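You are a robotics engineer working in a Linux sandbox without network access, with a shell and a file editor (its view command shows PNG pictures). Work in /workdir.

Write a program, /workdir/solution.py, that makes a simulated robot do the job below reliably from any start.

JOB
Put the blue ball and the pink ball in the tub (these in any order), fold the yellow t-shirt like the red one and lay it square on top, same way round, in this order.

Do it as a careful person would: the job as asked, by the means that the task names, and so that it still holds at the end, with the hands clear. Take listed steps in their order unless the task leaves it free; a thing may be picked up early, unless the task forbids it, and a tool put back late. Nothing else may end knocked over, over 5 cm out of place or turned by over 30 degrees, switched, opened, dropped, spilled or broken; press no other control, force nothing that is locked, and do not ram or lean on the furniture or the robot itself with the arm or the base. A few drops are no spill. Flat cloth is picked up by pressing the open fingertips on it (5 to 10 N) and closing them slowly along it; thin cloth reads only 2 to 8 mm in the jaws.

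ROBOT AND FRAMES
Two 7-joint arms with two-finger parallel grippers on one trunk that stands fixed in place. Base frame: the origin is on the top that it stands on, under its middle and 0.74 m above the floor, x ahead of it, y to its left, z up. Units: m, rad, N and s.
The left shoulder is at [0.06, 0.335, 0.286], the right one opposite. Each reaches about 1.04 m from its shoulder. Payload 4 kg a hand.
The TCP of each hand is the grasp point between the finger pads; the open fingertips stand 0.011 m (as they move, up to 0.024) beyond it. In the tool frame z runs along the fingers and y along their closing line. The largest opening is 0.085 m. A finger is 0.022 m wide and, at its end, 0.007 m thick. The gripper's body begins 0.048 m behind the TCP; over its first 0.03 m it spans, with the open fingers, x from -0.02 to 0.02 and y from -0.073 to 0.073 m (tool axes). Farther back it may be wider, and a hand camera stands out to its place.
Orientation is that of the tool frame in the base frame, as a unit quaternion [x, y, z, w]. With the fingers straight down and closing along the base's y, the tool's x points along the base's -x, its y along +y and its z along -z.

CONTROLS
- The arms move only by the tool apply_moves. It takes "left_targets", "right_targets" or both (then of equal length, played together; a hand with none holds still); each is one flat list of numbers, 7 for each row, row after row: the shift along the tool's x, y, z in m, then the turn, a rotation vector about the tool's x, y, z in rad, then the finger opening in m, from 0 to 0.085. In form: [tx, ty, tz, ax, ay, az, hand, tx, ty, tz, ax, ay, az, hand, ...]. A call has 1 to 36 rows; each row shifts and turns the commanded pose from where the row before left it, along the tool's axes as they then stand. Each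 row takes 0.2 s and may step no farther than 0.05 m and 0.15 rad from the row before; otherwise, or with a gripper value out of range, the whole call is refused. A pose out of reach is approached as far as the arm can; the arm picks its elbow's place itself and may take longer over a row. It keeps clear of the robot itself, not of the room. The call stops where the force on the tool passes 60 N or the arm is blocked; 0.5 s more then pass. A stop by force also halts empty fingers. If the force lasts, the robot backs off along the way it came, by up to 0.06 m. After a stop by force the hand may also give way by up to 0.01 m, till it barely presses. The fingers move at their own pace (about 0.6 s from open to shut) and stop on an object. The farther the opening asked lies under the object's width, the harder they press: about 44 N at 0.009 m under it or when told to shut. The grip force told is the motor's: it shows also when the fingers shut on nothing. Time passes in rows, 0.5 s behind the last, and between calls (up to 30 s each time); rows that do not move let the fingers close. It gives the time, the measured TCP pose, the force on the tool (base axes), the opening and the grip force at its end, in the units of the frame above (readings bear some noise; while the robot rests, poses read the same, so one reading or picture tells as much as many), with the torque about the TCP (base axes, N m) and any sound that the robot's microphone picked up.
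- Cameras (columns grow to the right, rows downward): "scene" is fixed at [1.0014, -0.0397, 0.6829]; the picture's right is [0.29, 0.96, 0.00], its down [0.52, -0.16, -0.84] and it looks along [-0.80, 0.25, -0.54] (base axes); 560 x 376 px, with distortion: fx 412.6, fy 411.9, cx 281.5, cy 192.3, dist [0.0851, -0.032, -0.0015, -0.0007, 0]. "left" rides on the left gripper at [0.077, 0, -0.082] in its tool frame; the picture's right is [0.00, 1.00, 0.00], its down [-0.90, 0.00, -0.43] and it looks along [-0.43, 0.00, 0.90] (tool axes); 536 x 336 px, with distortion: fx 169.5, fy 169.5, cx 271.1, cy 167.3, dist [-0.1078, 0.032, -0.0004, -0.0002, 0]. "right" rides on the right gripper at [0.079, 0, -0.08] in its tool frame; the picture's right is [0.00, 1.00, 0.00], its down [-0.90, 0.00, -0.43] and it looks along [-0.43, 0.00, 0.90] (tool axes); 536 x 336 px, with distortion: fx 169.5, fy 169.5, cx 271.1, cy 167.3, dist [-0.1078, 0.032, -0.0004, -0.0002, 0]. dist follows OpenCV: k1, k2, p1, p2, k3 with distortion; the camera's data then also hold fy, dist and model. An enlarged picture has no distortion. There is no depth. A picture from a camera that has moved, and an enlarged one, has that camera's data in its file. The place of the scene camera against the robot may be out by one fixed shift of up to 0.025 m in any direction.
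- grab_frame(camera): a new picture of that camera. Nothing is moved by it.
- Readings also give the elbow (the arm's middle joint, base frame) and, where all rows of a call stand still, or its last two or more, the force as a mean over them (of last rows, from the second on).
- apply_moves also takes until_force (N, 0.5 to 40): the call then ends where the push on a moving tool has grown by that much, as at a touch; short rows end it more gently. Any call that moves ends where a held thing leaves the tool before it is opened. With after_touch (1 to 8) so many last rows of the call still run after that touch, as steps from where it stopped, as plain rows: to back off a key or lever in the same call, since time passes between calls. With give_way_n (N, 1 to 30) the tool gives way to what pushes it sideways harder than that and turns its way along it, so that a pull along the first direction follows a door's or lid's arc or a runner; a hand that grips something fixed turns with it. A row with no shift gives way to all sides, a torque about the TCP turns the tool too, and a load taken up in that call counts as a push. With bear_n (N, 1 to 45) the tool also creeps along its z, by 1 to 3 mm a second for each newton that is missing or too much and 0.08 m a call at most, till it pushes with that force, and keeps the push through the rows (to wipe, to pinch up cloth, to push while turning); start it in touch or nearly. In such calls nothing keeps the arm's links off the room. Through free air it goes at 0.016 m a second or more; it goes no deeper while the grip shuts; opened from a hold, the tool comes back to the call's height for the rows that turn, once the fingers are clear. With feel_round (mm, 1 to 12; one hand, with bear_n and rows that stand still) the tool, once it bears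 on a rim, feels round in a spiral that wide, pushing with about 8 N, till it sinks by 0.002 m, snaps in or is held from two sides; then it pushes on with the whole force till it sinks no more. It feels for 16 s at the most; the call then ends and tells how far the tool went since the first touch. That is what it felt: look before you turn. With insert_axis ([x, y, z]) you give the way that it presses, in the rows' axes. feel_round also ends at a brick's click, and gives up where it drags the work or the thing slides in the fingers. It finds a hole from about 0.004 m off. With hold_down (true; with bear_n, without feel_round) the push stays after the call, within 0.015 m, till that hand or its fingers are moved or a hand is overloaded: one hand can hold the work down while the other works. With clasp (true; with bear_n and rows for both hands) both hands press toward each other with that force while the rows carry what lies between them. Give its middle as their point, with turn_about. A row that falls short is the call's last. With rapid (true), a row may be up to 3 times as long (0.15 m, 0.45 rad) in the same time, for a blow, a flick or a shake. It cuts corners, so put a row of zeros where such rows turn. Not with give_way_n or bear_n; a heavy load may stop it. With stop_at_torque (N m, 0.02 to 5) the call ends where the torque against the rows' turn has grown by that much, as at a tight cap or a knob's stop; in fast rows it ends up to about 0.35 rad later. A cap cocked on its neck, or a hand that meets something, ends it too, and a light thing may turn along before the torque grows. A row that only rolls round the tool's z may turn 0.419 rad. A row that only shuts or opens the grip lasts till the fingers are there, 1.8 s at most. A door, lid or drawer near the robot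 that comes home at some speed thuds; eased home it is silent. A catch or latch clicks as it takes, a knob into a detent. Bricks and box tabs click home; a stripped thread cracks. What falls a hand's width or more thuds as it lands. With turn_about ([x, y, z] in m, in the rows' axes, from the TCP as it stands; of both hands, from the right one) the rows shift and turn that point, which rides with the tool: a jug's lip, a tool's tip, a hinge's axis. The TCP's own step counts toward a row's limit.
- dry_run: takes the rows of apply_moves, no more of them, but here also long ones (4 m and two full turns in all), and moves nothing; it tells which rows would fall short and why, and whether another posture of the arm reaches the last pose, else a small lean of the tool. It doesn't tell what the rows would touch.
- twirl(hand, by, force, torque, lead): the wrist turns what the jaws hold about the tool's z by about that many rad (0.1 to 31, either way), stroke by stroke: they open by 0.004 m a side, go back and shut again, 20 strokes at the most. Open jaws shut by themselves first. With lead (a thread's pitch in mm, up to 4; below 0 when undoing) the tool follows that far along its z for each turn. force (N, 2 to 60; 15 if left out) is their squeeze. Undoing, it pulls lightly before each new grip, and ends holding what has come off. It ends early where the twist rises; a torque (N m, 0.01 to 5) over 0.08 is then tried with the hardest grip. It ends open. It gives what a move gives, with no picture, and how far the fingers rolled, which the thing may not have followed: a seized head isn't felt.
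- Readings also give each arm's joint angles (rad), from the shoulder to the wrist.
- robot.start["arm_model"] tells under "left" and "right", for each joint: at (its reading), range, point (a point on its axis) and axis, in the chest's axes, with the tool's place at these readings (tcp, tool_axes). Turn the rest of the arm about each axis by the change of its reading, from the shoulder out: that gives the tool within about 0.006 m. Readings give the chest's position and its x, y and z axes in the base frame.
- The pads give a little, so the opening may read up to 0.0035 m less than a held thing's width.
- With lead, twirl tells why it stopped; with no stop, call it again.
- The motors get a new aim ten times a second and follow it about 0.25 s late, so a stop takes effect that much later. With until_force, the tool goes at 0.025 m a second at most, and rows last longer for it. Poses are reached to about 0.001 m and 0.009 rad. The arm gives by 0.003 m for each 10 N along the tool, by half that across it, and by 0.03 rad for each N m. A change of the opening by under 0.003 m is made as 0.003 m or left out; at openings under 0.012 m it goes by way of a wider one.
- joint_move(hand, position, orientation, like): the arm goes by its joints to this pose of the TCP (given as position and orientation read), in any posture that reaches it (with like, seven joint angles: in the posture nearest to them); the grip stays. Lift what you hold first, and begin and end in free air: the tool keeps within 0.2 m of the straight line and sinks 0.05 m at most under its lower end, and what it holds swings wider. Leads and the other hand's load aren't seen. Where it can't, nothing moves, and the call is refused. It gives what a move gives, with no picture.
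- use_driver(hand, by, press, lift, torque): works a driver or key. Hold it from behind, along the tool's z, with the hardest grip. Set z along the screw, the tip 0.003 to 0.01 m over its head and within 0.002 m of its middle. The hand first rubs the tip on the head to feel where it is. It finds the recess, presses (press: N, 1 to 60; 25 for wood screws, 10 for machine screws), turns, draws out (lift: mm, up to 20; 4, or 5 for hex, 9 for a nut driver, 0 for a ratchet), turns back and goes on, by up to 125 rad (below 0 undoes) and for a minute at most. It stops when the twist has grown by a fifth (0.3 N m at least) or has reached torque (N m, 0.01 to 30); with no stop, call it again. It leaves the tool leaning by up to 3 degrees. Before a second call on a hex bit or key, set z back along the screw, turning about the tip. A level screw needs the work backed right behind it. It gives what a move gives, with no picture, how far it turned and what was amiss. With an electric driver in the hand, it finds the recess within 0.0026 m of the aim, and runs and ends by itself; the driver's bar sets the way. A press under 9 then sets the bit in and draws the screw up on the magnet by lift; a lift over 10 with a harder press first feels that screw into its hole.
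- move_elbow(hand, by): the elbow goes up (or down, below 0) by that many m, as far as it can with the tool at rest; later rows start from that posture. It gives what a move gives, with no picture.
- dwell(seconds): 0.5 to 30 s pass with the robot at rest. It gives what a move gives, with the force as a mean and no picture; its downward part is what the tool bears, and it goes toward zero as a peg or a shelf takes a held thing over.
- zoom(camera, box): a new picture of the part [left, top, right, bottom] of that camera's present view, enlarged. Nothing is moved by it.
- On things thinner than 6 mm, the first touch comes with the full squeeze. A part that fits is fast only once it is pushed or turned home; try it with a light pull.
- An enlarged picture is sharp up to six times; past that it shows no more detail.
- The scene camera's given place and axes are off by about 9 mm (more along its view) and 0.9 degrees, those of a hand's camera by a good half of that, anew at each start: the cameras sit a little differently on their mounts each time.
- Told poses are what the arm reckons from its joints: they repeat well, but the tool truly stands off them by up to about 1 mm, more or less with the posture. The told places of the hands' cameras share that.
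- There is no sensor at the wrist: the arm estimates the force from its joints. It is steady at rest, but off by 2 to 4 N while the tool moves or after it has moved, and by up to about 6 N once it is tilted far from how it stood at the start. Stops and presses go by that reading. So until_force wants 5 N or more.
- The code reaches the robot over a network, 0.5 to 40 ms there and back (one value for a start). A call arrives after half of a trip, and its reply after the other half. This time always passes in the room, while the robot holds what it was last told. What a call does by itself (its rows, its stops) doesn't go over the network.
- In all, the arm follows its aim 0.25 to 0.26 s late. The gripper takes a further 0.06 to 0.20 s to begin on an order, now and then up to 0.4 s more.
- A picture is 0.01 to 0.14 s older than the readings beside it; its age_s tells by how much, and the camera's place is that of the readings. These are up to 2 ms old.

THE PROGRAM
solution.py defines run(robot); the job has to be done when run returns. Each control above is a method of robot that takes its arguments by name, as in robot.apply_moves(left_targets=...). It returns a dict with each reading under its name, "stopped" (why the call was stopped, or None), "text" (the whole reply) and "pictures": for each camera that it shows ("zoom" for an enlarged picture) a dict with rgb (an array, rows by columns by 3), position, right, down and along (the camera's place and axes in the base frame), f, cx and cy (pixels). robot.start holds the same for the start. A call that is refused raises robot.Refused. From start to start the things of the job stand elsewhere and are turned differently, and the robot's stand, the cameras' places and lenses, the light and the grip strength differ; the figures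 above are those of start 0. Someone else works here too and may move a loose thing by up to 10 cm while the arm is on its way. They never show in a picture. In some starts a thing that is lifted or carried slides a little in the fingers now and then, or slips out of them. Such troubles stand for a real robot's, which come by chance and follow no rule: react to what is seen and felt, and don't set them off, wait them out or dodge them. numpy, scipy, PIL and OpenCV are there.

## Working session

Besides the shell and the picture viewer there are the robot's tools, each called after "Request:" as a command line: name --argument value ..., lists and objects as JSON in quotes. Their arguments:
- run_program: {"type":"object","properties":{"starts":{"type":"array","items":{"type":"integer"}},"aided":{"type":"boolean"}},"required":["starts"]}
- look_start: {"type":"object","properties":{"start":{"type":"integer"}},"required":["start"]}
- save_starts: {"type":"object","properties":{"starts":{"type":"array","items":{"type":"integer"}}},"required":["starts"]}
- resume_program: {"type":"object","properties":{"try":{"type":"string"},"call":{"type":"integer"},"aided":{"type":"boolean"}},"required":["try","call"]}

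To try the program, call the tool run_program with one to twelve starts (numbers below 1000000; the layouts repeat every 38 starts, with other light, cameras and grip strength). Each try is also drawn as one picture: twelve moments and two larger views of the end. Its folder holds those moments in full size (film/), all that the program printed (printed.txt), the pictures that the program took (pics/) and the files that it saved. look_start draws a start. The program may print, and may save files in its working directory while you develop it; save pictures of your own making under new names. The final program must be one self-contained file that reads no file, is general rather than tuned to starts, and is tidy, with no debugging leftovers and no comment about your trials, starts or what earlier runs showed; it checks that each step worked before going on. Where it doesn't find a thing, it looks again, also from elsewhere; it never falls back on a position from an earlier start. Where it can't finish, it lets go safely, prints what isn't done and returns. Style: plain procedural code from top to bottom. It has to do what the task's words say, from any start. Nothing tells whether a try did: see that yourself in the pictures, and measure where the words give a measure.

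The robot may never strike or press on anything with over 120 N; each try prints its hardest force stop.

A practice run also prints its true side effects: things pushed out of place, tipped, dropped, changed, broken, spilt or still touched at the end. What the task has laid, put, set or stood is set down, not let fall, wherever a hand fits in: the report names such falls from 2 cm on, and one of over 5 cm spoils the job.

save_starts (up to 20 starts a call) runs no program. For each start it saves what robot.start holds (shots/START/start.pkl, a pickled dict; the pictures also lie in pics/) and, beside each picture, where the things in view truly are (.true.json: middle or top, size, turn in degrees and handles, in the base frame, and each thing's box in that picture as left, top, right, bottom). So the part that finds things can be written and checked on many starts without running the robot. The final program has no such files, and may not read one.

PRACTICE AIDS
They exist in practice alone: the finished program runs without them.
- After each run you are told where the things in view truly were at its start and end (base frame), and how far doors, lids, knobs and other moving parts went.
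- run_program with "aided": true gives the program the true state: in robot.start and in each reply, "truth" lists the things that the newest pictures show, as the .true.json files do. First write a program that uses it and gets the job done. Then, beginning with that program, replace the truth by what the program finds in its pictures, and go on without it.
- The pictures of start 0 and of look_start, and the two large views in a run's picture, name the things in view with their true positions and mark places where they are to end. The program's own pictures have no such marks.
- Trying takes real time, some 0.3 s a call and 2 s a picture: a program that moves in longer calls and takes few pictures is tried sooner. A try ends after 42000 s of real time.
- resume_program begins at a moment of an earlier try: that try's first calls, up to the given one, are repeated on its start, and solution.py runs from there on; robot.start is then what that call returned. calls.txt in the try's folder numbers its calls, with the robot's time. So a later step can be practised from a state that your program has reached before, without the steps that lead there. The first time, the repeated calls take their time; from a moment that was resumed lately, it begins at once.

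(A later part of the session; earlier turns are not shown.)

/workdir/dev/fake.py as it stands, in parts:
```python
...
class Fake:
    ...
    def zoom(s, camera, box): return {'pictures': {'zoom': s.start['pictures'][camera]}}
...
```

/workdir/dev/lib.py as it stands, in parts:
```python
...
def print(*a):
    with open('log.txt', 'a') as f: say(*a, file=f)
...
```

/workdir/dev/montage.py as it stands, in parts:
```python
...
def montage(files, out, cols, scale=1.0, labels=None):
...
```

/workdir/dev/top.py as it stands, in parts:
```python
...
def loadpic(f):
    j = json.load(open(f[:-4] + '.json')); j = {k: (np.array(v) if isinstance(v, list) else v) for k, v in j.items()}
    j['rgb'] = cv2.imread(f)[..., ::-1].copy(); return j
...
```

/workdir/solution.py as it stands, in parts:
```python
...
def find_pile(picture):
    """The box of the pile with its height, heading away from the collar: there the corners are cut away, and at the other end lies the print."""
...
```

View /workdir/view/a.png

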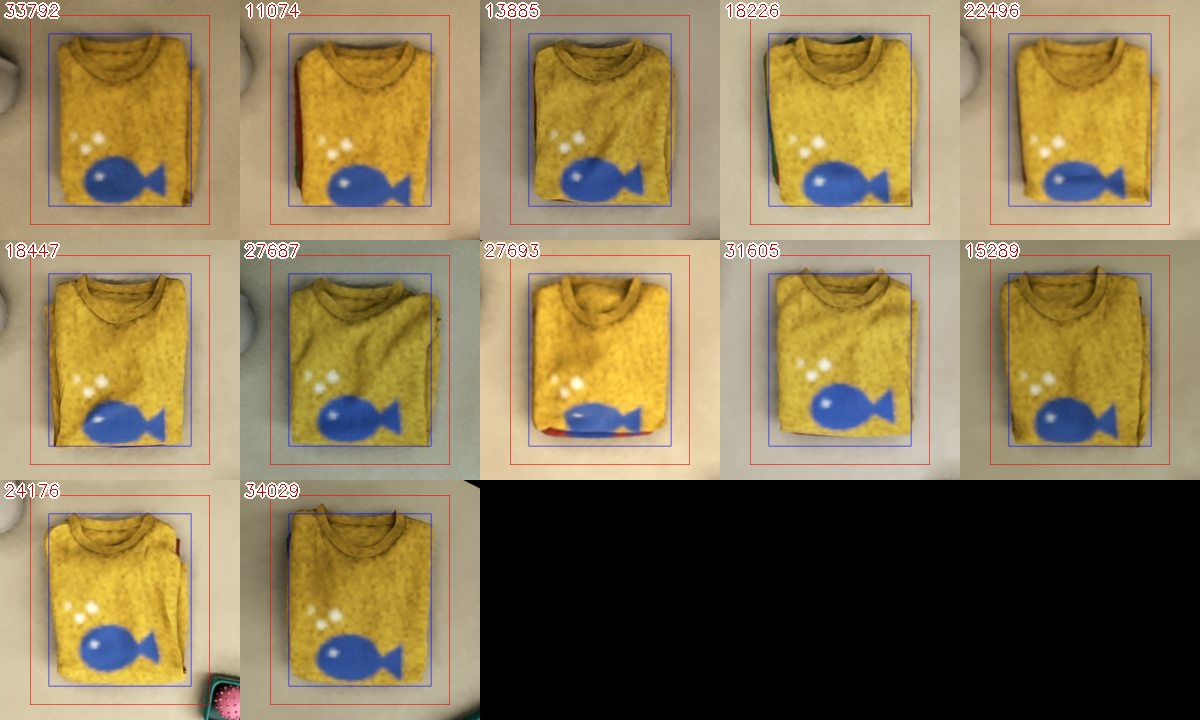

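View /workdir/runs/066_start27693/film.png

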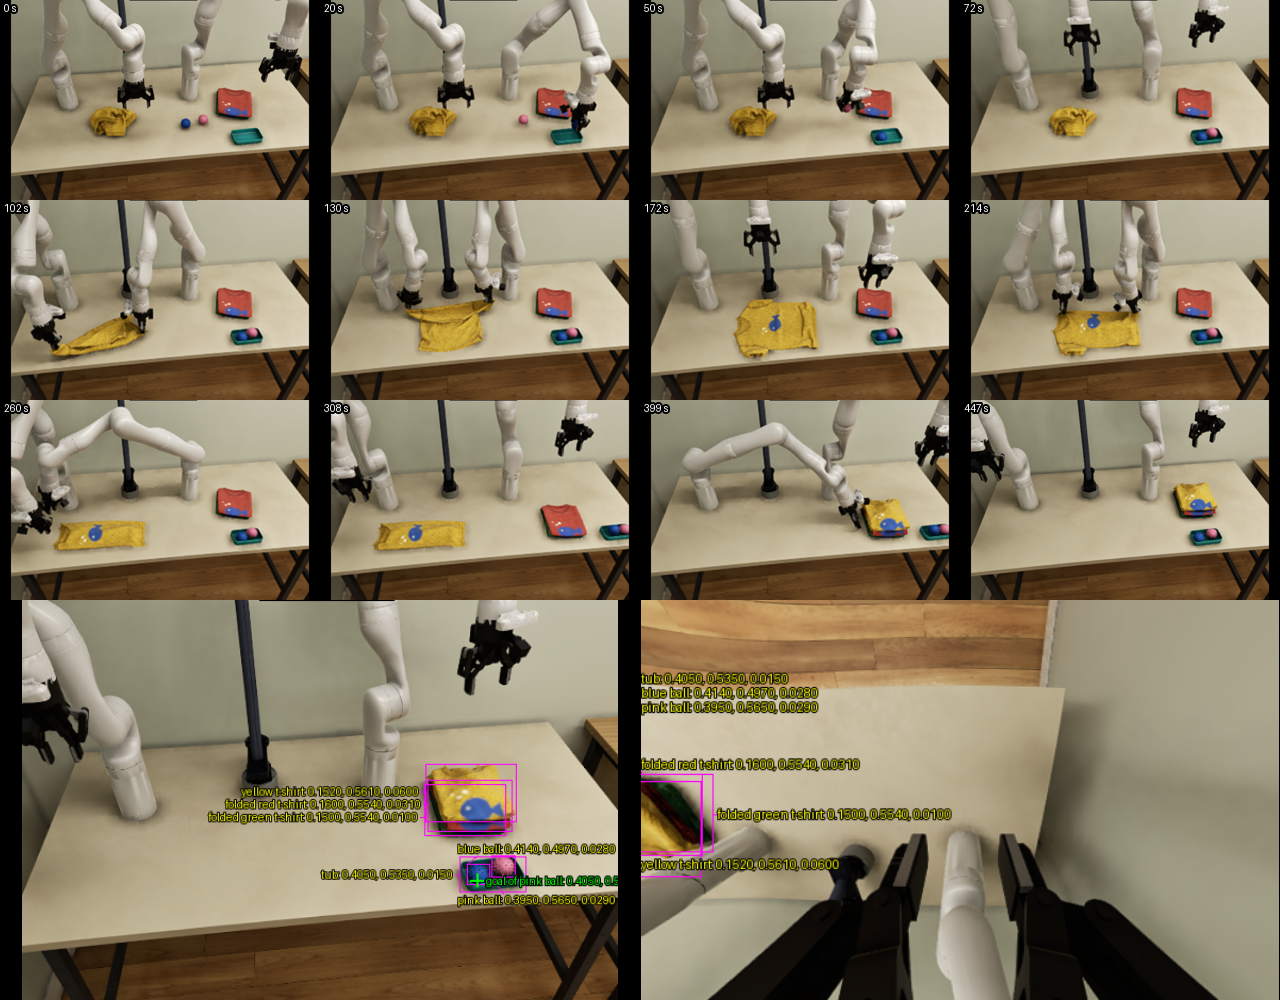

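```bash
cd /workdir; ls runs/066_start27693/film runs/066_start27687/film; ls runs/066_start27693/pics/*zoom.png | wc -l; cat dev/top.py | head -30
```

```text
runs/066_start27687/film:
00_0s.png
01_22s.png
02_44s.png
03_66s.png
04_94s.png
05_120s.png
06_157s.png
07_197s.png
08_255s.png
09_304s.png
10_385s.png
11_455s.png

runs/066_start27693/film:
00_0s.png
01_20s.png
02_50s.png
03_72s.png
04_102s.png
05_130s.png
06_172s.png
07_214s.png
08_260s.png
09_308s.png
10_399s.png
11_447s.png
33
import sys, json, glob; sys.path.insert(0,'/workdir/dev')
from core import *
from montage import *
def loadpic(f):
    j = json.load(open(f[:-4] + '.json')); j = {k: (np.array(v) if isinstance(v, list) else v) for k, v in j.items()}
    j['rgb'] = cv2.imread(f)[..., ::-1].copy(); return j
def topview(pic, x0,x1,y0,y1,res,z=0):
    xs=np.arange(x0,x1,res); ys=np.arange(y0,y1,res)
    X,Y=np.meshgrid(xs,ys,indexing='ij')
    uv=project(pic,np.stack([X,Y,np.full_like(X,z)],-1)).astype(np.float32)
    return cv2.remap(pic['rgb'],uv[...,0],uv[...,1],cv2.INTER_LINEAR)[...,::-1].copy()
def grid(im,x0,x1,y0,y1,res,d=0.1):
    o=im.copy()
    for x in np.arange(np.ceil(x0/d-1e-6)*d,x1,d):
        r=int(round((x-x0)/res)); cv2.line(o,(0,r),(im.shape[1],r),(255,0,0) if abs(x)>1e-6 else (0,0,255),1)
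    for y in np.arange(np.ceil(y0/d-1e-6)*d,y1,d):
        r=int(round((y-y0)/res)); cv2.line(o,(r,0),(r,im.shape[0]),(255,0,0) if abs(y)>1e-6 else (0,0,255),1)
    return cv2.addWeighted(o,0.35,im,0.65,0)
if __name__ == '__main__':
    # top.py RUN pattern from z x0 x1 y0 y1
    a = sys.argv[1:] + [None] * 9
    d = sorted(glob.glob('/workdir/runs/*'))[-1] if a[0] == '-' else glob.glob('/workdir/runs/%s*' % a[0])[0]
    fs = [f for f in sorted(glob.glob(d + '/pics/*%s*.png' % a[1])) if int(f.split('/')[-1][:3]) >= int(a[2] or 0)]
    box = [float(v) for v in a[4:8]] if a[4] else [0.0, 0.55, -0.3, 0.3]
    montage([grid(topview(loadpic(f), *box, 0.001, float(a[3] or 0.003)), *box, 0.001) for f in fs], '/workdir/view/a.png', 3, 1, [f.split('/')[-1] for f in fs])
```

```bash
cd /workdir; cat > dev/endside.py <<'E'
import sys,glob; sys.path.insert(0,'/workdir/dev')
from top import *
ims=[];L=[]
for d in sorted(glob.glob('/workdir/runs/%s_*'%sys.argv[1])):
    im=cv2.imread(sorted(glob.glob(d+'/film/*.png'))[-1]); f=im.astype(float)
    y=((f[...,0]<0.42*f[...,1])&(f[...,1]>0.68*f[...,2])&(f[...,2]>100)).astype(np.uint8)
    y=cv2.morphologyEx(y,cv2.MORPH_OPEN,np.ones((5,5)))
    n,lab,st,c=cv2.connectedComponentsWithStats(y)
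    if n<2: continue
    k=1+st[1:,4].argmax(); x,yy=c[k].astype(int); r=65
    p=cv2.copyMakeBorder(im,r,r,r,r,0)[yy+8:yy+2*r+8,x:x+2*r]
    ims.append(cv2.resize(p,(300,300),interpolation=cv2.INTER_CUBIC)); L.append(d[23:])
montage(ims,'/workdir/view/a.png',4,1,L)
E
python dev/endside.py 066
```

```text
(no output)
```

View /workdir/view/a.png

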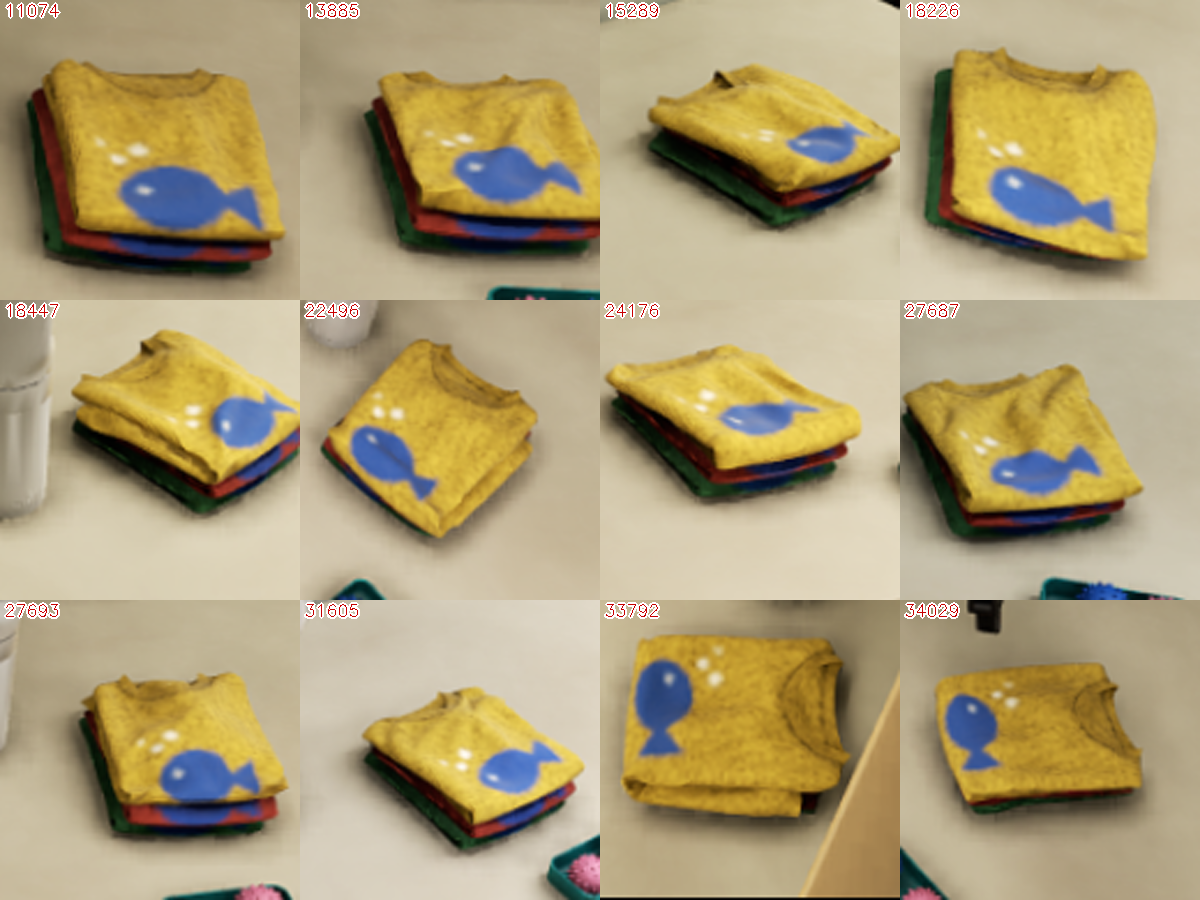

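```bash
cd /workdir; cat dev/sm.sh; cat dev/pseq.py | head -20; for d in runs/066_*; do echo $d $(ls $d/pics/*zoom.png | wc -l) $(awk '{print $4}' $d/calls.txt | sort | uniq -c | tr -s ' \n' ' '); done; head -5 runs/066_start15289/calls.txt; python - <<'E'
import sys,glob,json; sys.path[:0]=['/workdir/dev','/workdir']
from pack import *
import solution as m
for k in (27693,27687,15289,18226):
    out=[]
    for f in sorted(glob.glob(f'runs/066_start{k}/pics/*zoom.png')):
        p=loadpic(f)
        if abs(p['position'][1]-0.21)<0.05:
            b=m.find_pile(p)
            if b is not None: out.append(np.round(b[3:],3).tolist())
    print(k,out)
E
```

```text
#!/bin/bash
# short summary of runs
for d in $(for p in "$@"; do ls -d /workdir/runs/${p}*; done); do echo "== $(basename $d)"; grep -E "^(STAGE|PILE|RED|GREEN|HEM|PACK|VARIANT)|stopped|REFUSED|^\[t.*\] \S" $d/log.txt | sed -E 's/, 0\.0(42|6|31|1)\]/]/; s/STAGE //' | cut -c1-130 | tr '\n' ';' | sed 's/, /,/g'; echo; done
"""pseq.py COLS RUN_start ...: every look at the packet, with the replayed gauge"""
import sys,glob,json,os; sys.path[:0]=['/workdir/dev','/workdir']
from pack import *
import solution as m
ims=[];L=[]
for a in sys.argv[2:]:
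    zs=[f for f in sorted(glob.glob('/workdir/runs/%s/pics/*zoom.png'%a.replace('_','_start')))][-14:]
    pile=None; n=0
    for f in zs:
        pic=loadpic(f); q=m.find_pile(pic)
        if q is not None and q[5]==m.PILE_HEIGHT: pile=q; continue
        if pile is None: continue
        if np.hypot(*(np.array(pic['position'][:2])-pile[:2]))<0.04 and abs(pile[2]-90)<15 and (q is None or q[2]>60):
            m.view=lambda *k,**kw: pic
            p=m.gauge_packet(pile); r=lambda v:np.round(np.array(v)*1000).astype(int).tolist()
            print(a,os.path.basename(f)[:3],'tips',r(p['tips']),'fold',r(p['fold']),'shift',r(m.packet_shift(p)),'neat',m.is_neat(p),'unc',round(p['uncovered'],4))
            ims.append(packview(f,pile[:2],pile[2]+90,0.058)); L.append(a[4:]+'_'+os.path.basename(f)[:3])
montage([cv2.resize(i,None,fx=0.6,fy=0.6,interpolation=cv2.INTER_AREA) for i in ims],'/workdir/view/a.png',int(sys.argv[1]),1,L)
runs/066_start11074 53 232 apply_moves 57 grab_frame 9 joint_move 7 move_elbow 53 zoom
runs/066_start13885 49 181 apply_moves 53 grab_frame 6 joint_move 7 move_elbow 49 zoom
runs/066_start15289 74 320 apply_moves 78 grab_frame 14 joint_move 12 move_elbow 74 zoom
runs/066_start18226 32 113 apply_moves 36 grab_frame 6 joint_move 6 move_elbow 32 zoom
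runs/066_start18447 31 109 apply_moves 35 grab_frame 6 joint_move 31 zoom
runs/066_start22496 31 121 apply_moves 35 grab_frame 9 joint_move 5 move_elbow 31 zoom
runs/066_start24176 31 114 apply_moves 35 grab_frame 8 joint_move 3 move_elbow 31 zoom
runs/066_start27687 32 115 apply_moves 36 grab_frame 6 joint_move 32 zoom
runs/066_start27693 33 112 apply_moves 38 grab_frame 5 joint_move 33 zoom
runs/066_start31605 33 127 apply_moves 37 grab_frame 9 joint_move 7 move_elbow 33 zoom
runs/066_start33792 32 117 apply_moves 36 grab_frame 9 joint_move 1 move_elbow 32 zoom
runs/066_start34029 37 141 apply_moves 41 grab_frame 5 joint_move 3 move_elbow 37 zoom
1 7.2 s apply_moves
2 7.2 s grab_frame
3 7.2 s zoom
4 10.7 s apply_moves
5 10.7 s grab_frame
27693 [[0.206, 0.17, 0.042], [0.206, 0.182, 0.06], [0.206, 0.182, 0.06], [0.205, 0.179, 0.06]]
27687 [[0.214, 0.176, 0.042], [0.232, 0.206, 0.06], [0.217, 0.201, 0.06], [0.217, 0.2, 0.06], [0.217, 0.201, 0.06]]
15289 [[0.218, 0.18, 0.042], [0.237, 0.218, 0.06], [0.237, 0.219, 0.06], [0.218, 0.18, 0.042], [0.217, 0.18, 0.042], [0.216, 0.18, 0.042], [0.242, 0.192, 0.06], [0.241, 0.192, 0.06], [0.242, 0.193, 0.06]]
18226 [[0.216, 0.18, 0.042], [0.23, 0.194, 0.06], [0.23, 0.196, 0.06], [0.227, 0.199, 0.06]]
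```

```bash
cd /workdir; cat > dev/allz.py <<'E'
import sys,glob; sys.path.insert(0,'/workdir/dev')
from top import *
ims=[];L=[]
for k in sys.argv[1:]:
    for i,f in enumerate(sorted(glob.glob('/workdir/runs/%s/pics/*zoom.png'%k))):
        ims.append(cv2.resize(cv2.imread(f),(118,84),interpolation=cv2.INTER_AREA)); L.append(k[9:] if i==0 else '')
montage(ims,'/workdir/view/a.png',14,1,L)
E
python dev/allz.py 066_start11074 066_start13885 066_start15289
```

```text
(no output)
```

View /workdir/view/a.png

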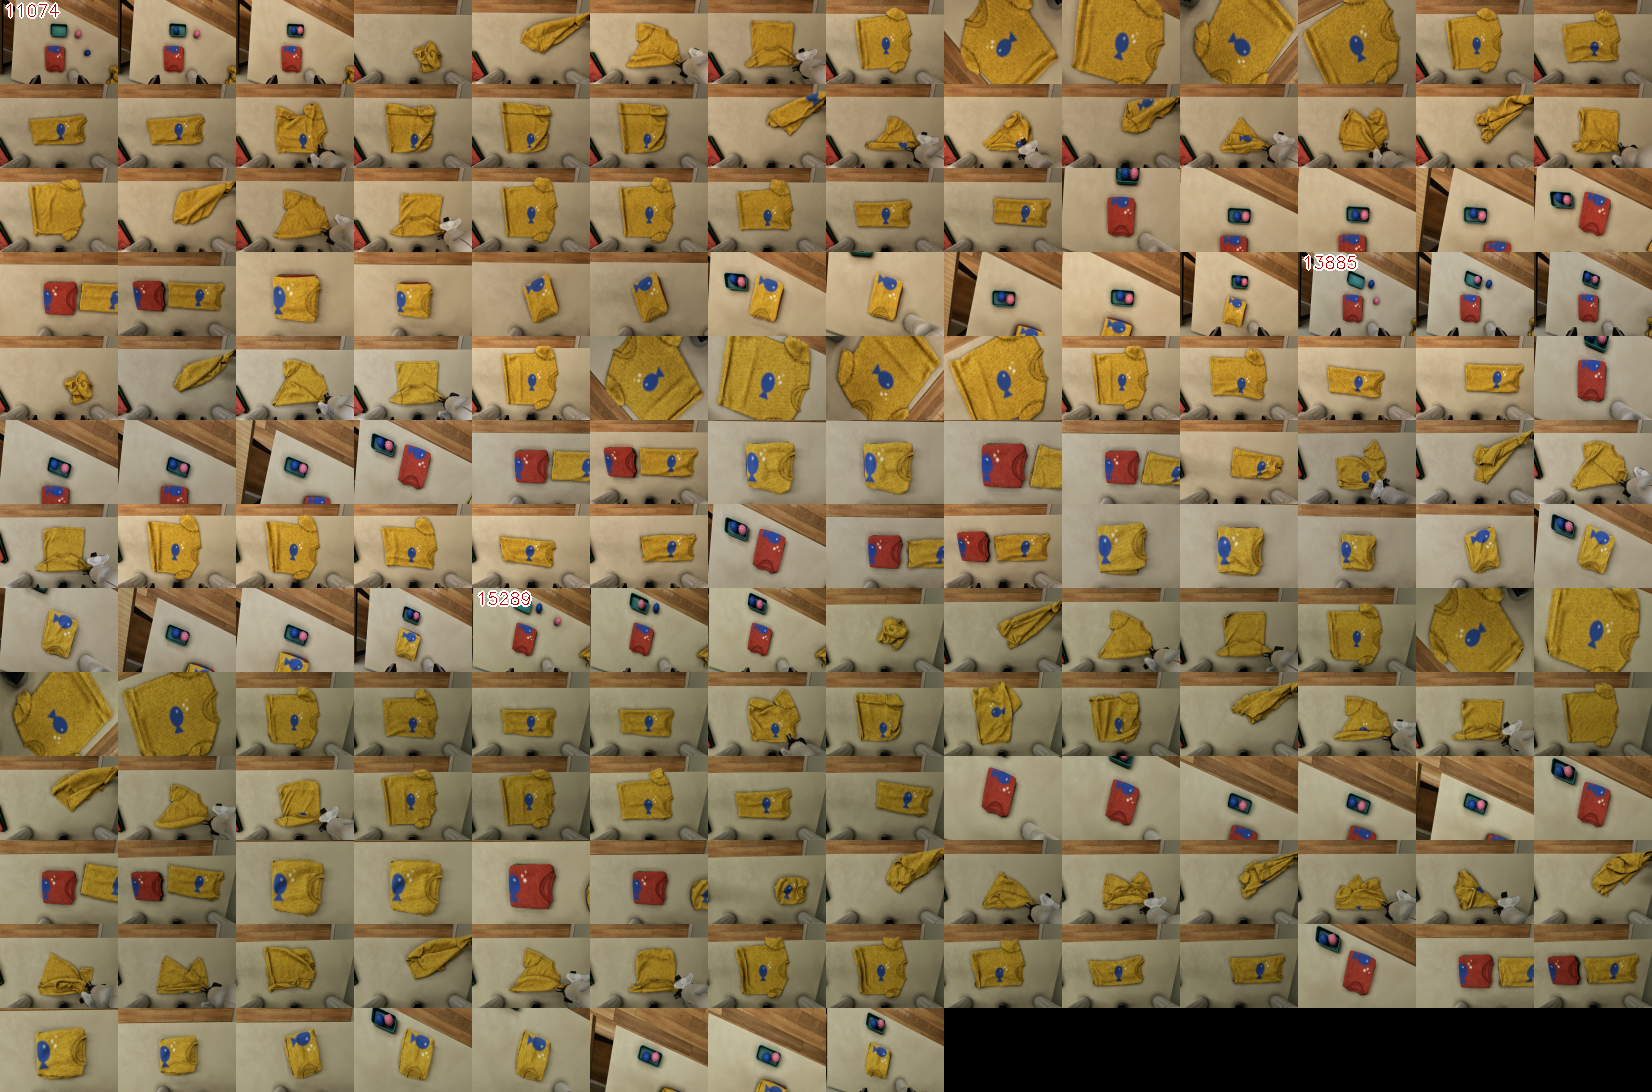

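```bash
cd /workdir; cmp solution.py runs/066_start27693/solution.py && echo same; grep -n "open(\|pickle\|log(\|DEV\|truth" solution.py; python - <<'E'
import re,sys,glob
t=open('solution.py').read()
print('unused:',[n for n in re.findall(r'^def (\w+)',t,re.M)+re.findall(r'\b([A-Z][A-Z_]{2,})\b',t) if len(re.findall(r'\b%s\b'%n,t))<2])
sys.path.insert(0,'dev')
from top import *
fs=sorted(glob.glob('runs/066_start27693/pics/*.png'))[:15]
montage([cv2.resize(cv2.imread(f),(300,190),interpolation=cv2.INTER_AREA) for f in fs],'view/a.png',5,1,[f.split('/')[-1] for f in fs])
E
```

```text
same
unused: ['run', 'TCP', 'BFGS', 'INTER_LINEAR', 'MORPH_ELLIPSE', 'MORPH_CLOSE', 'RETR_EXTERNAL', 'CHAIN_APPROX_NONE']
```

View /workdir/view/a.png

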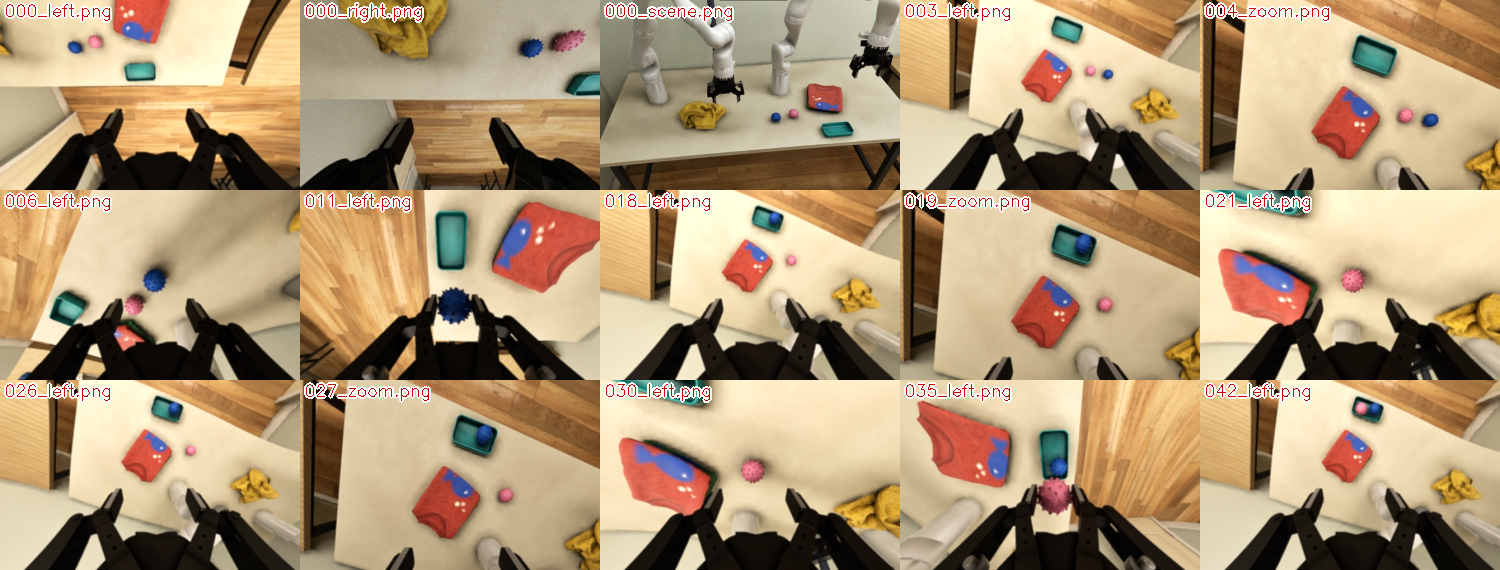

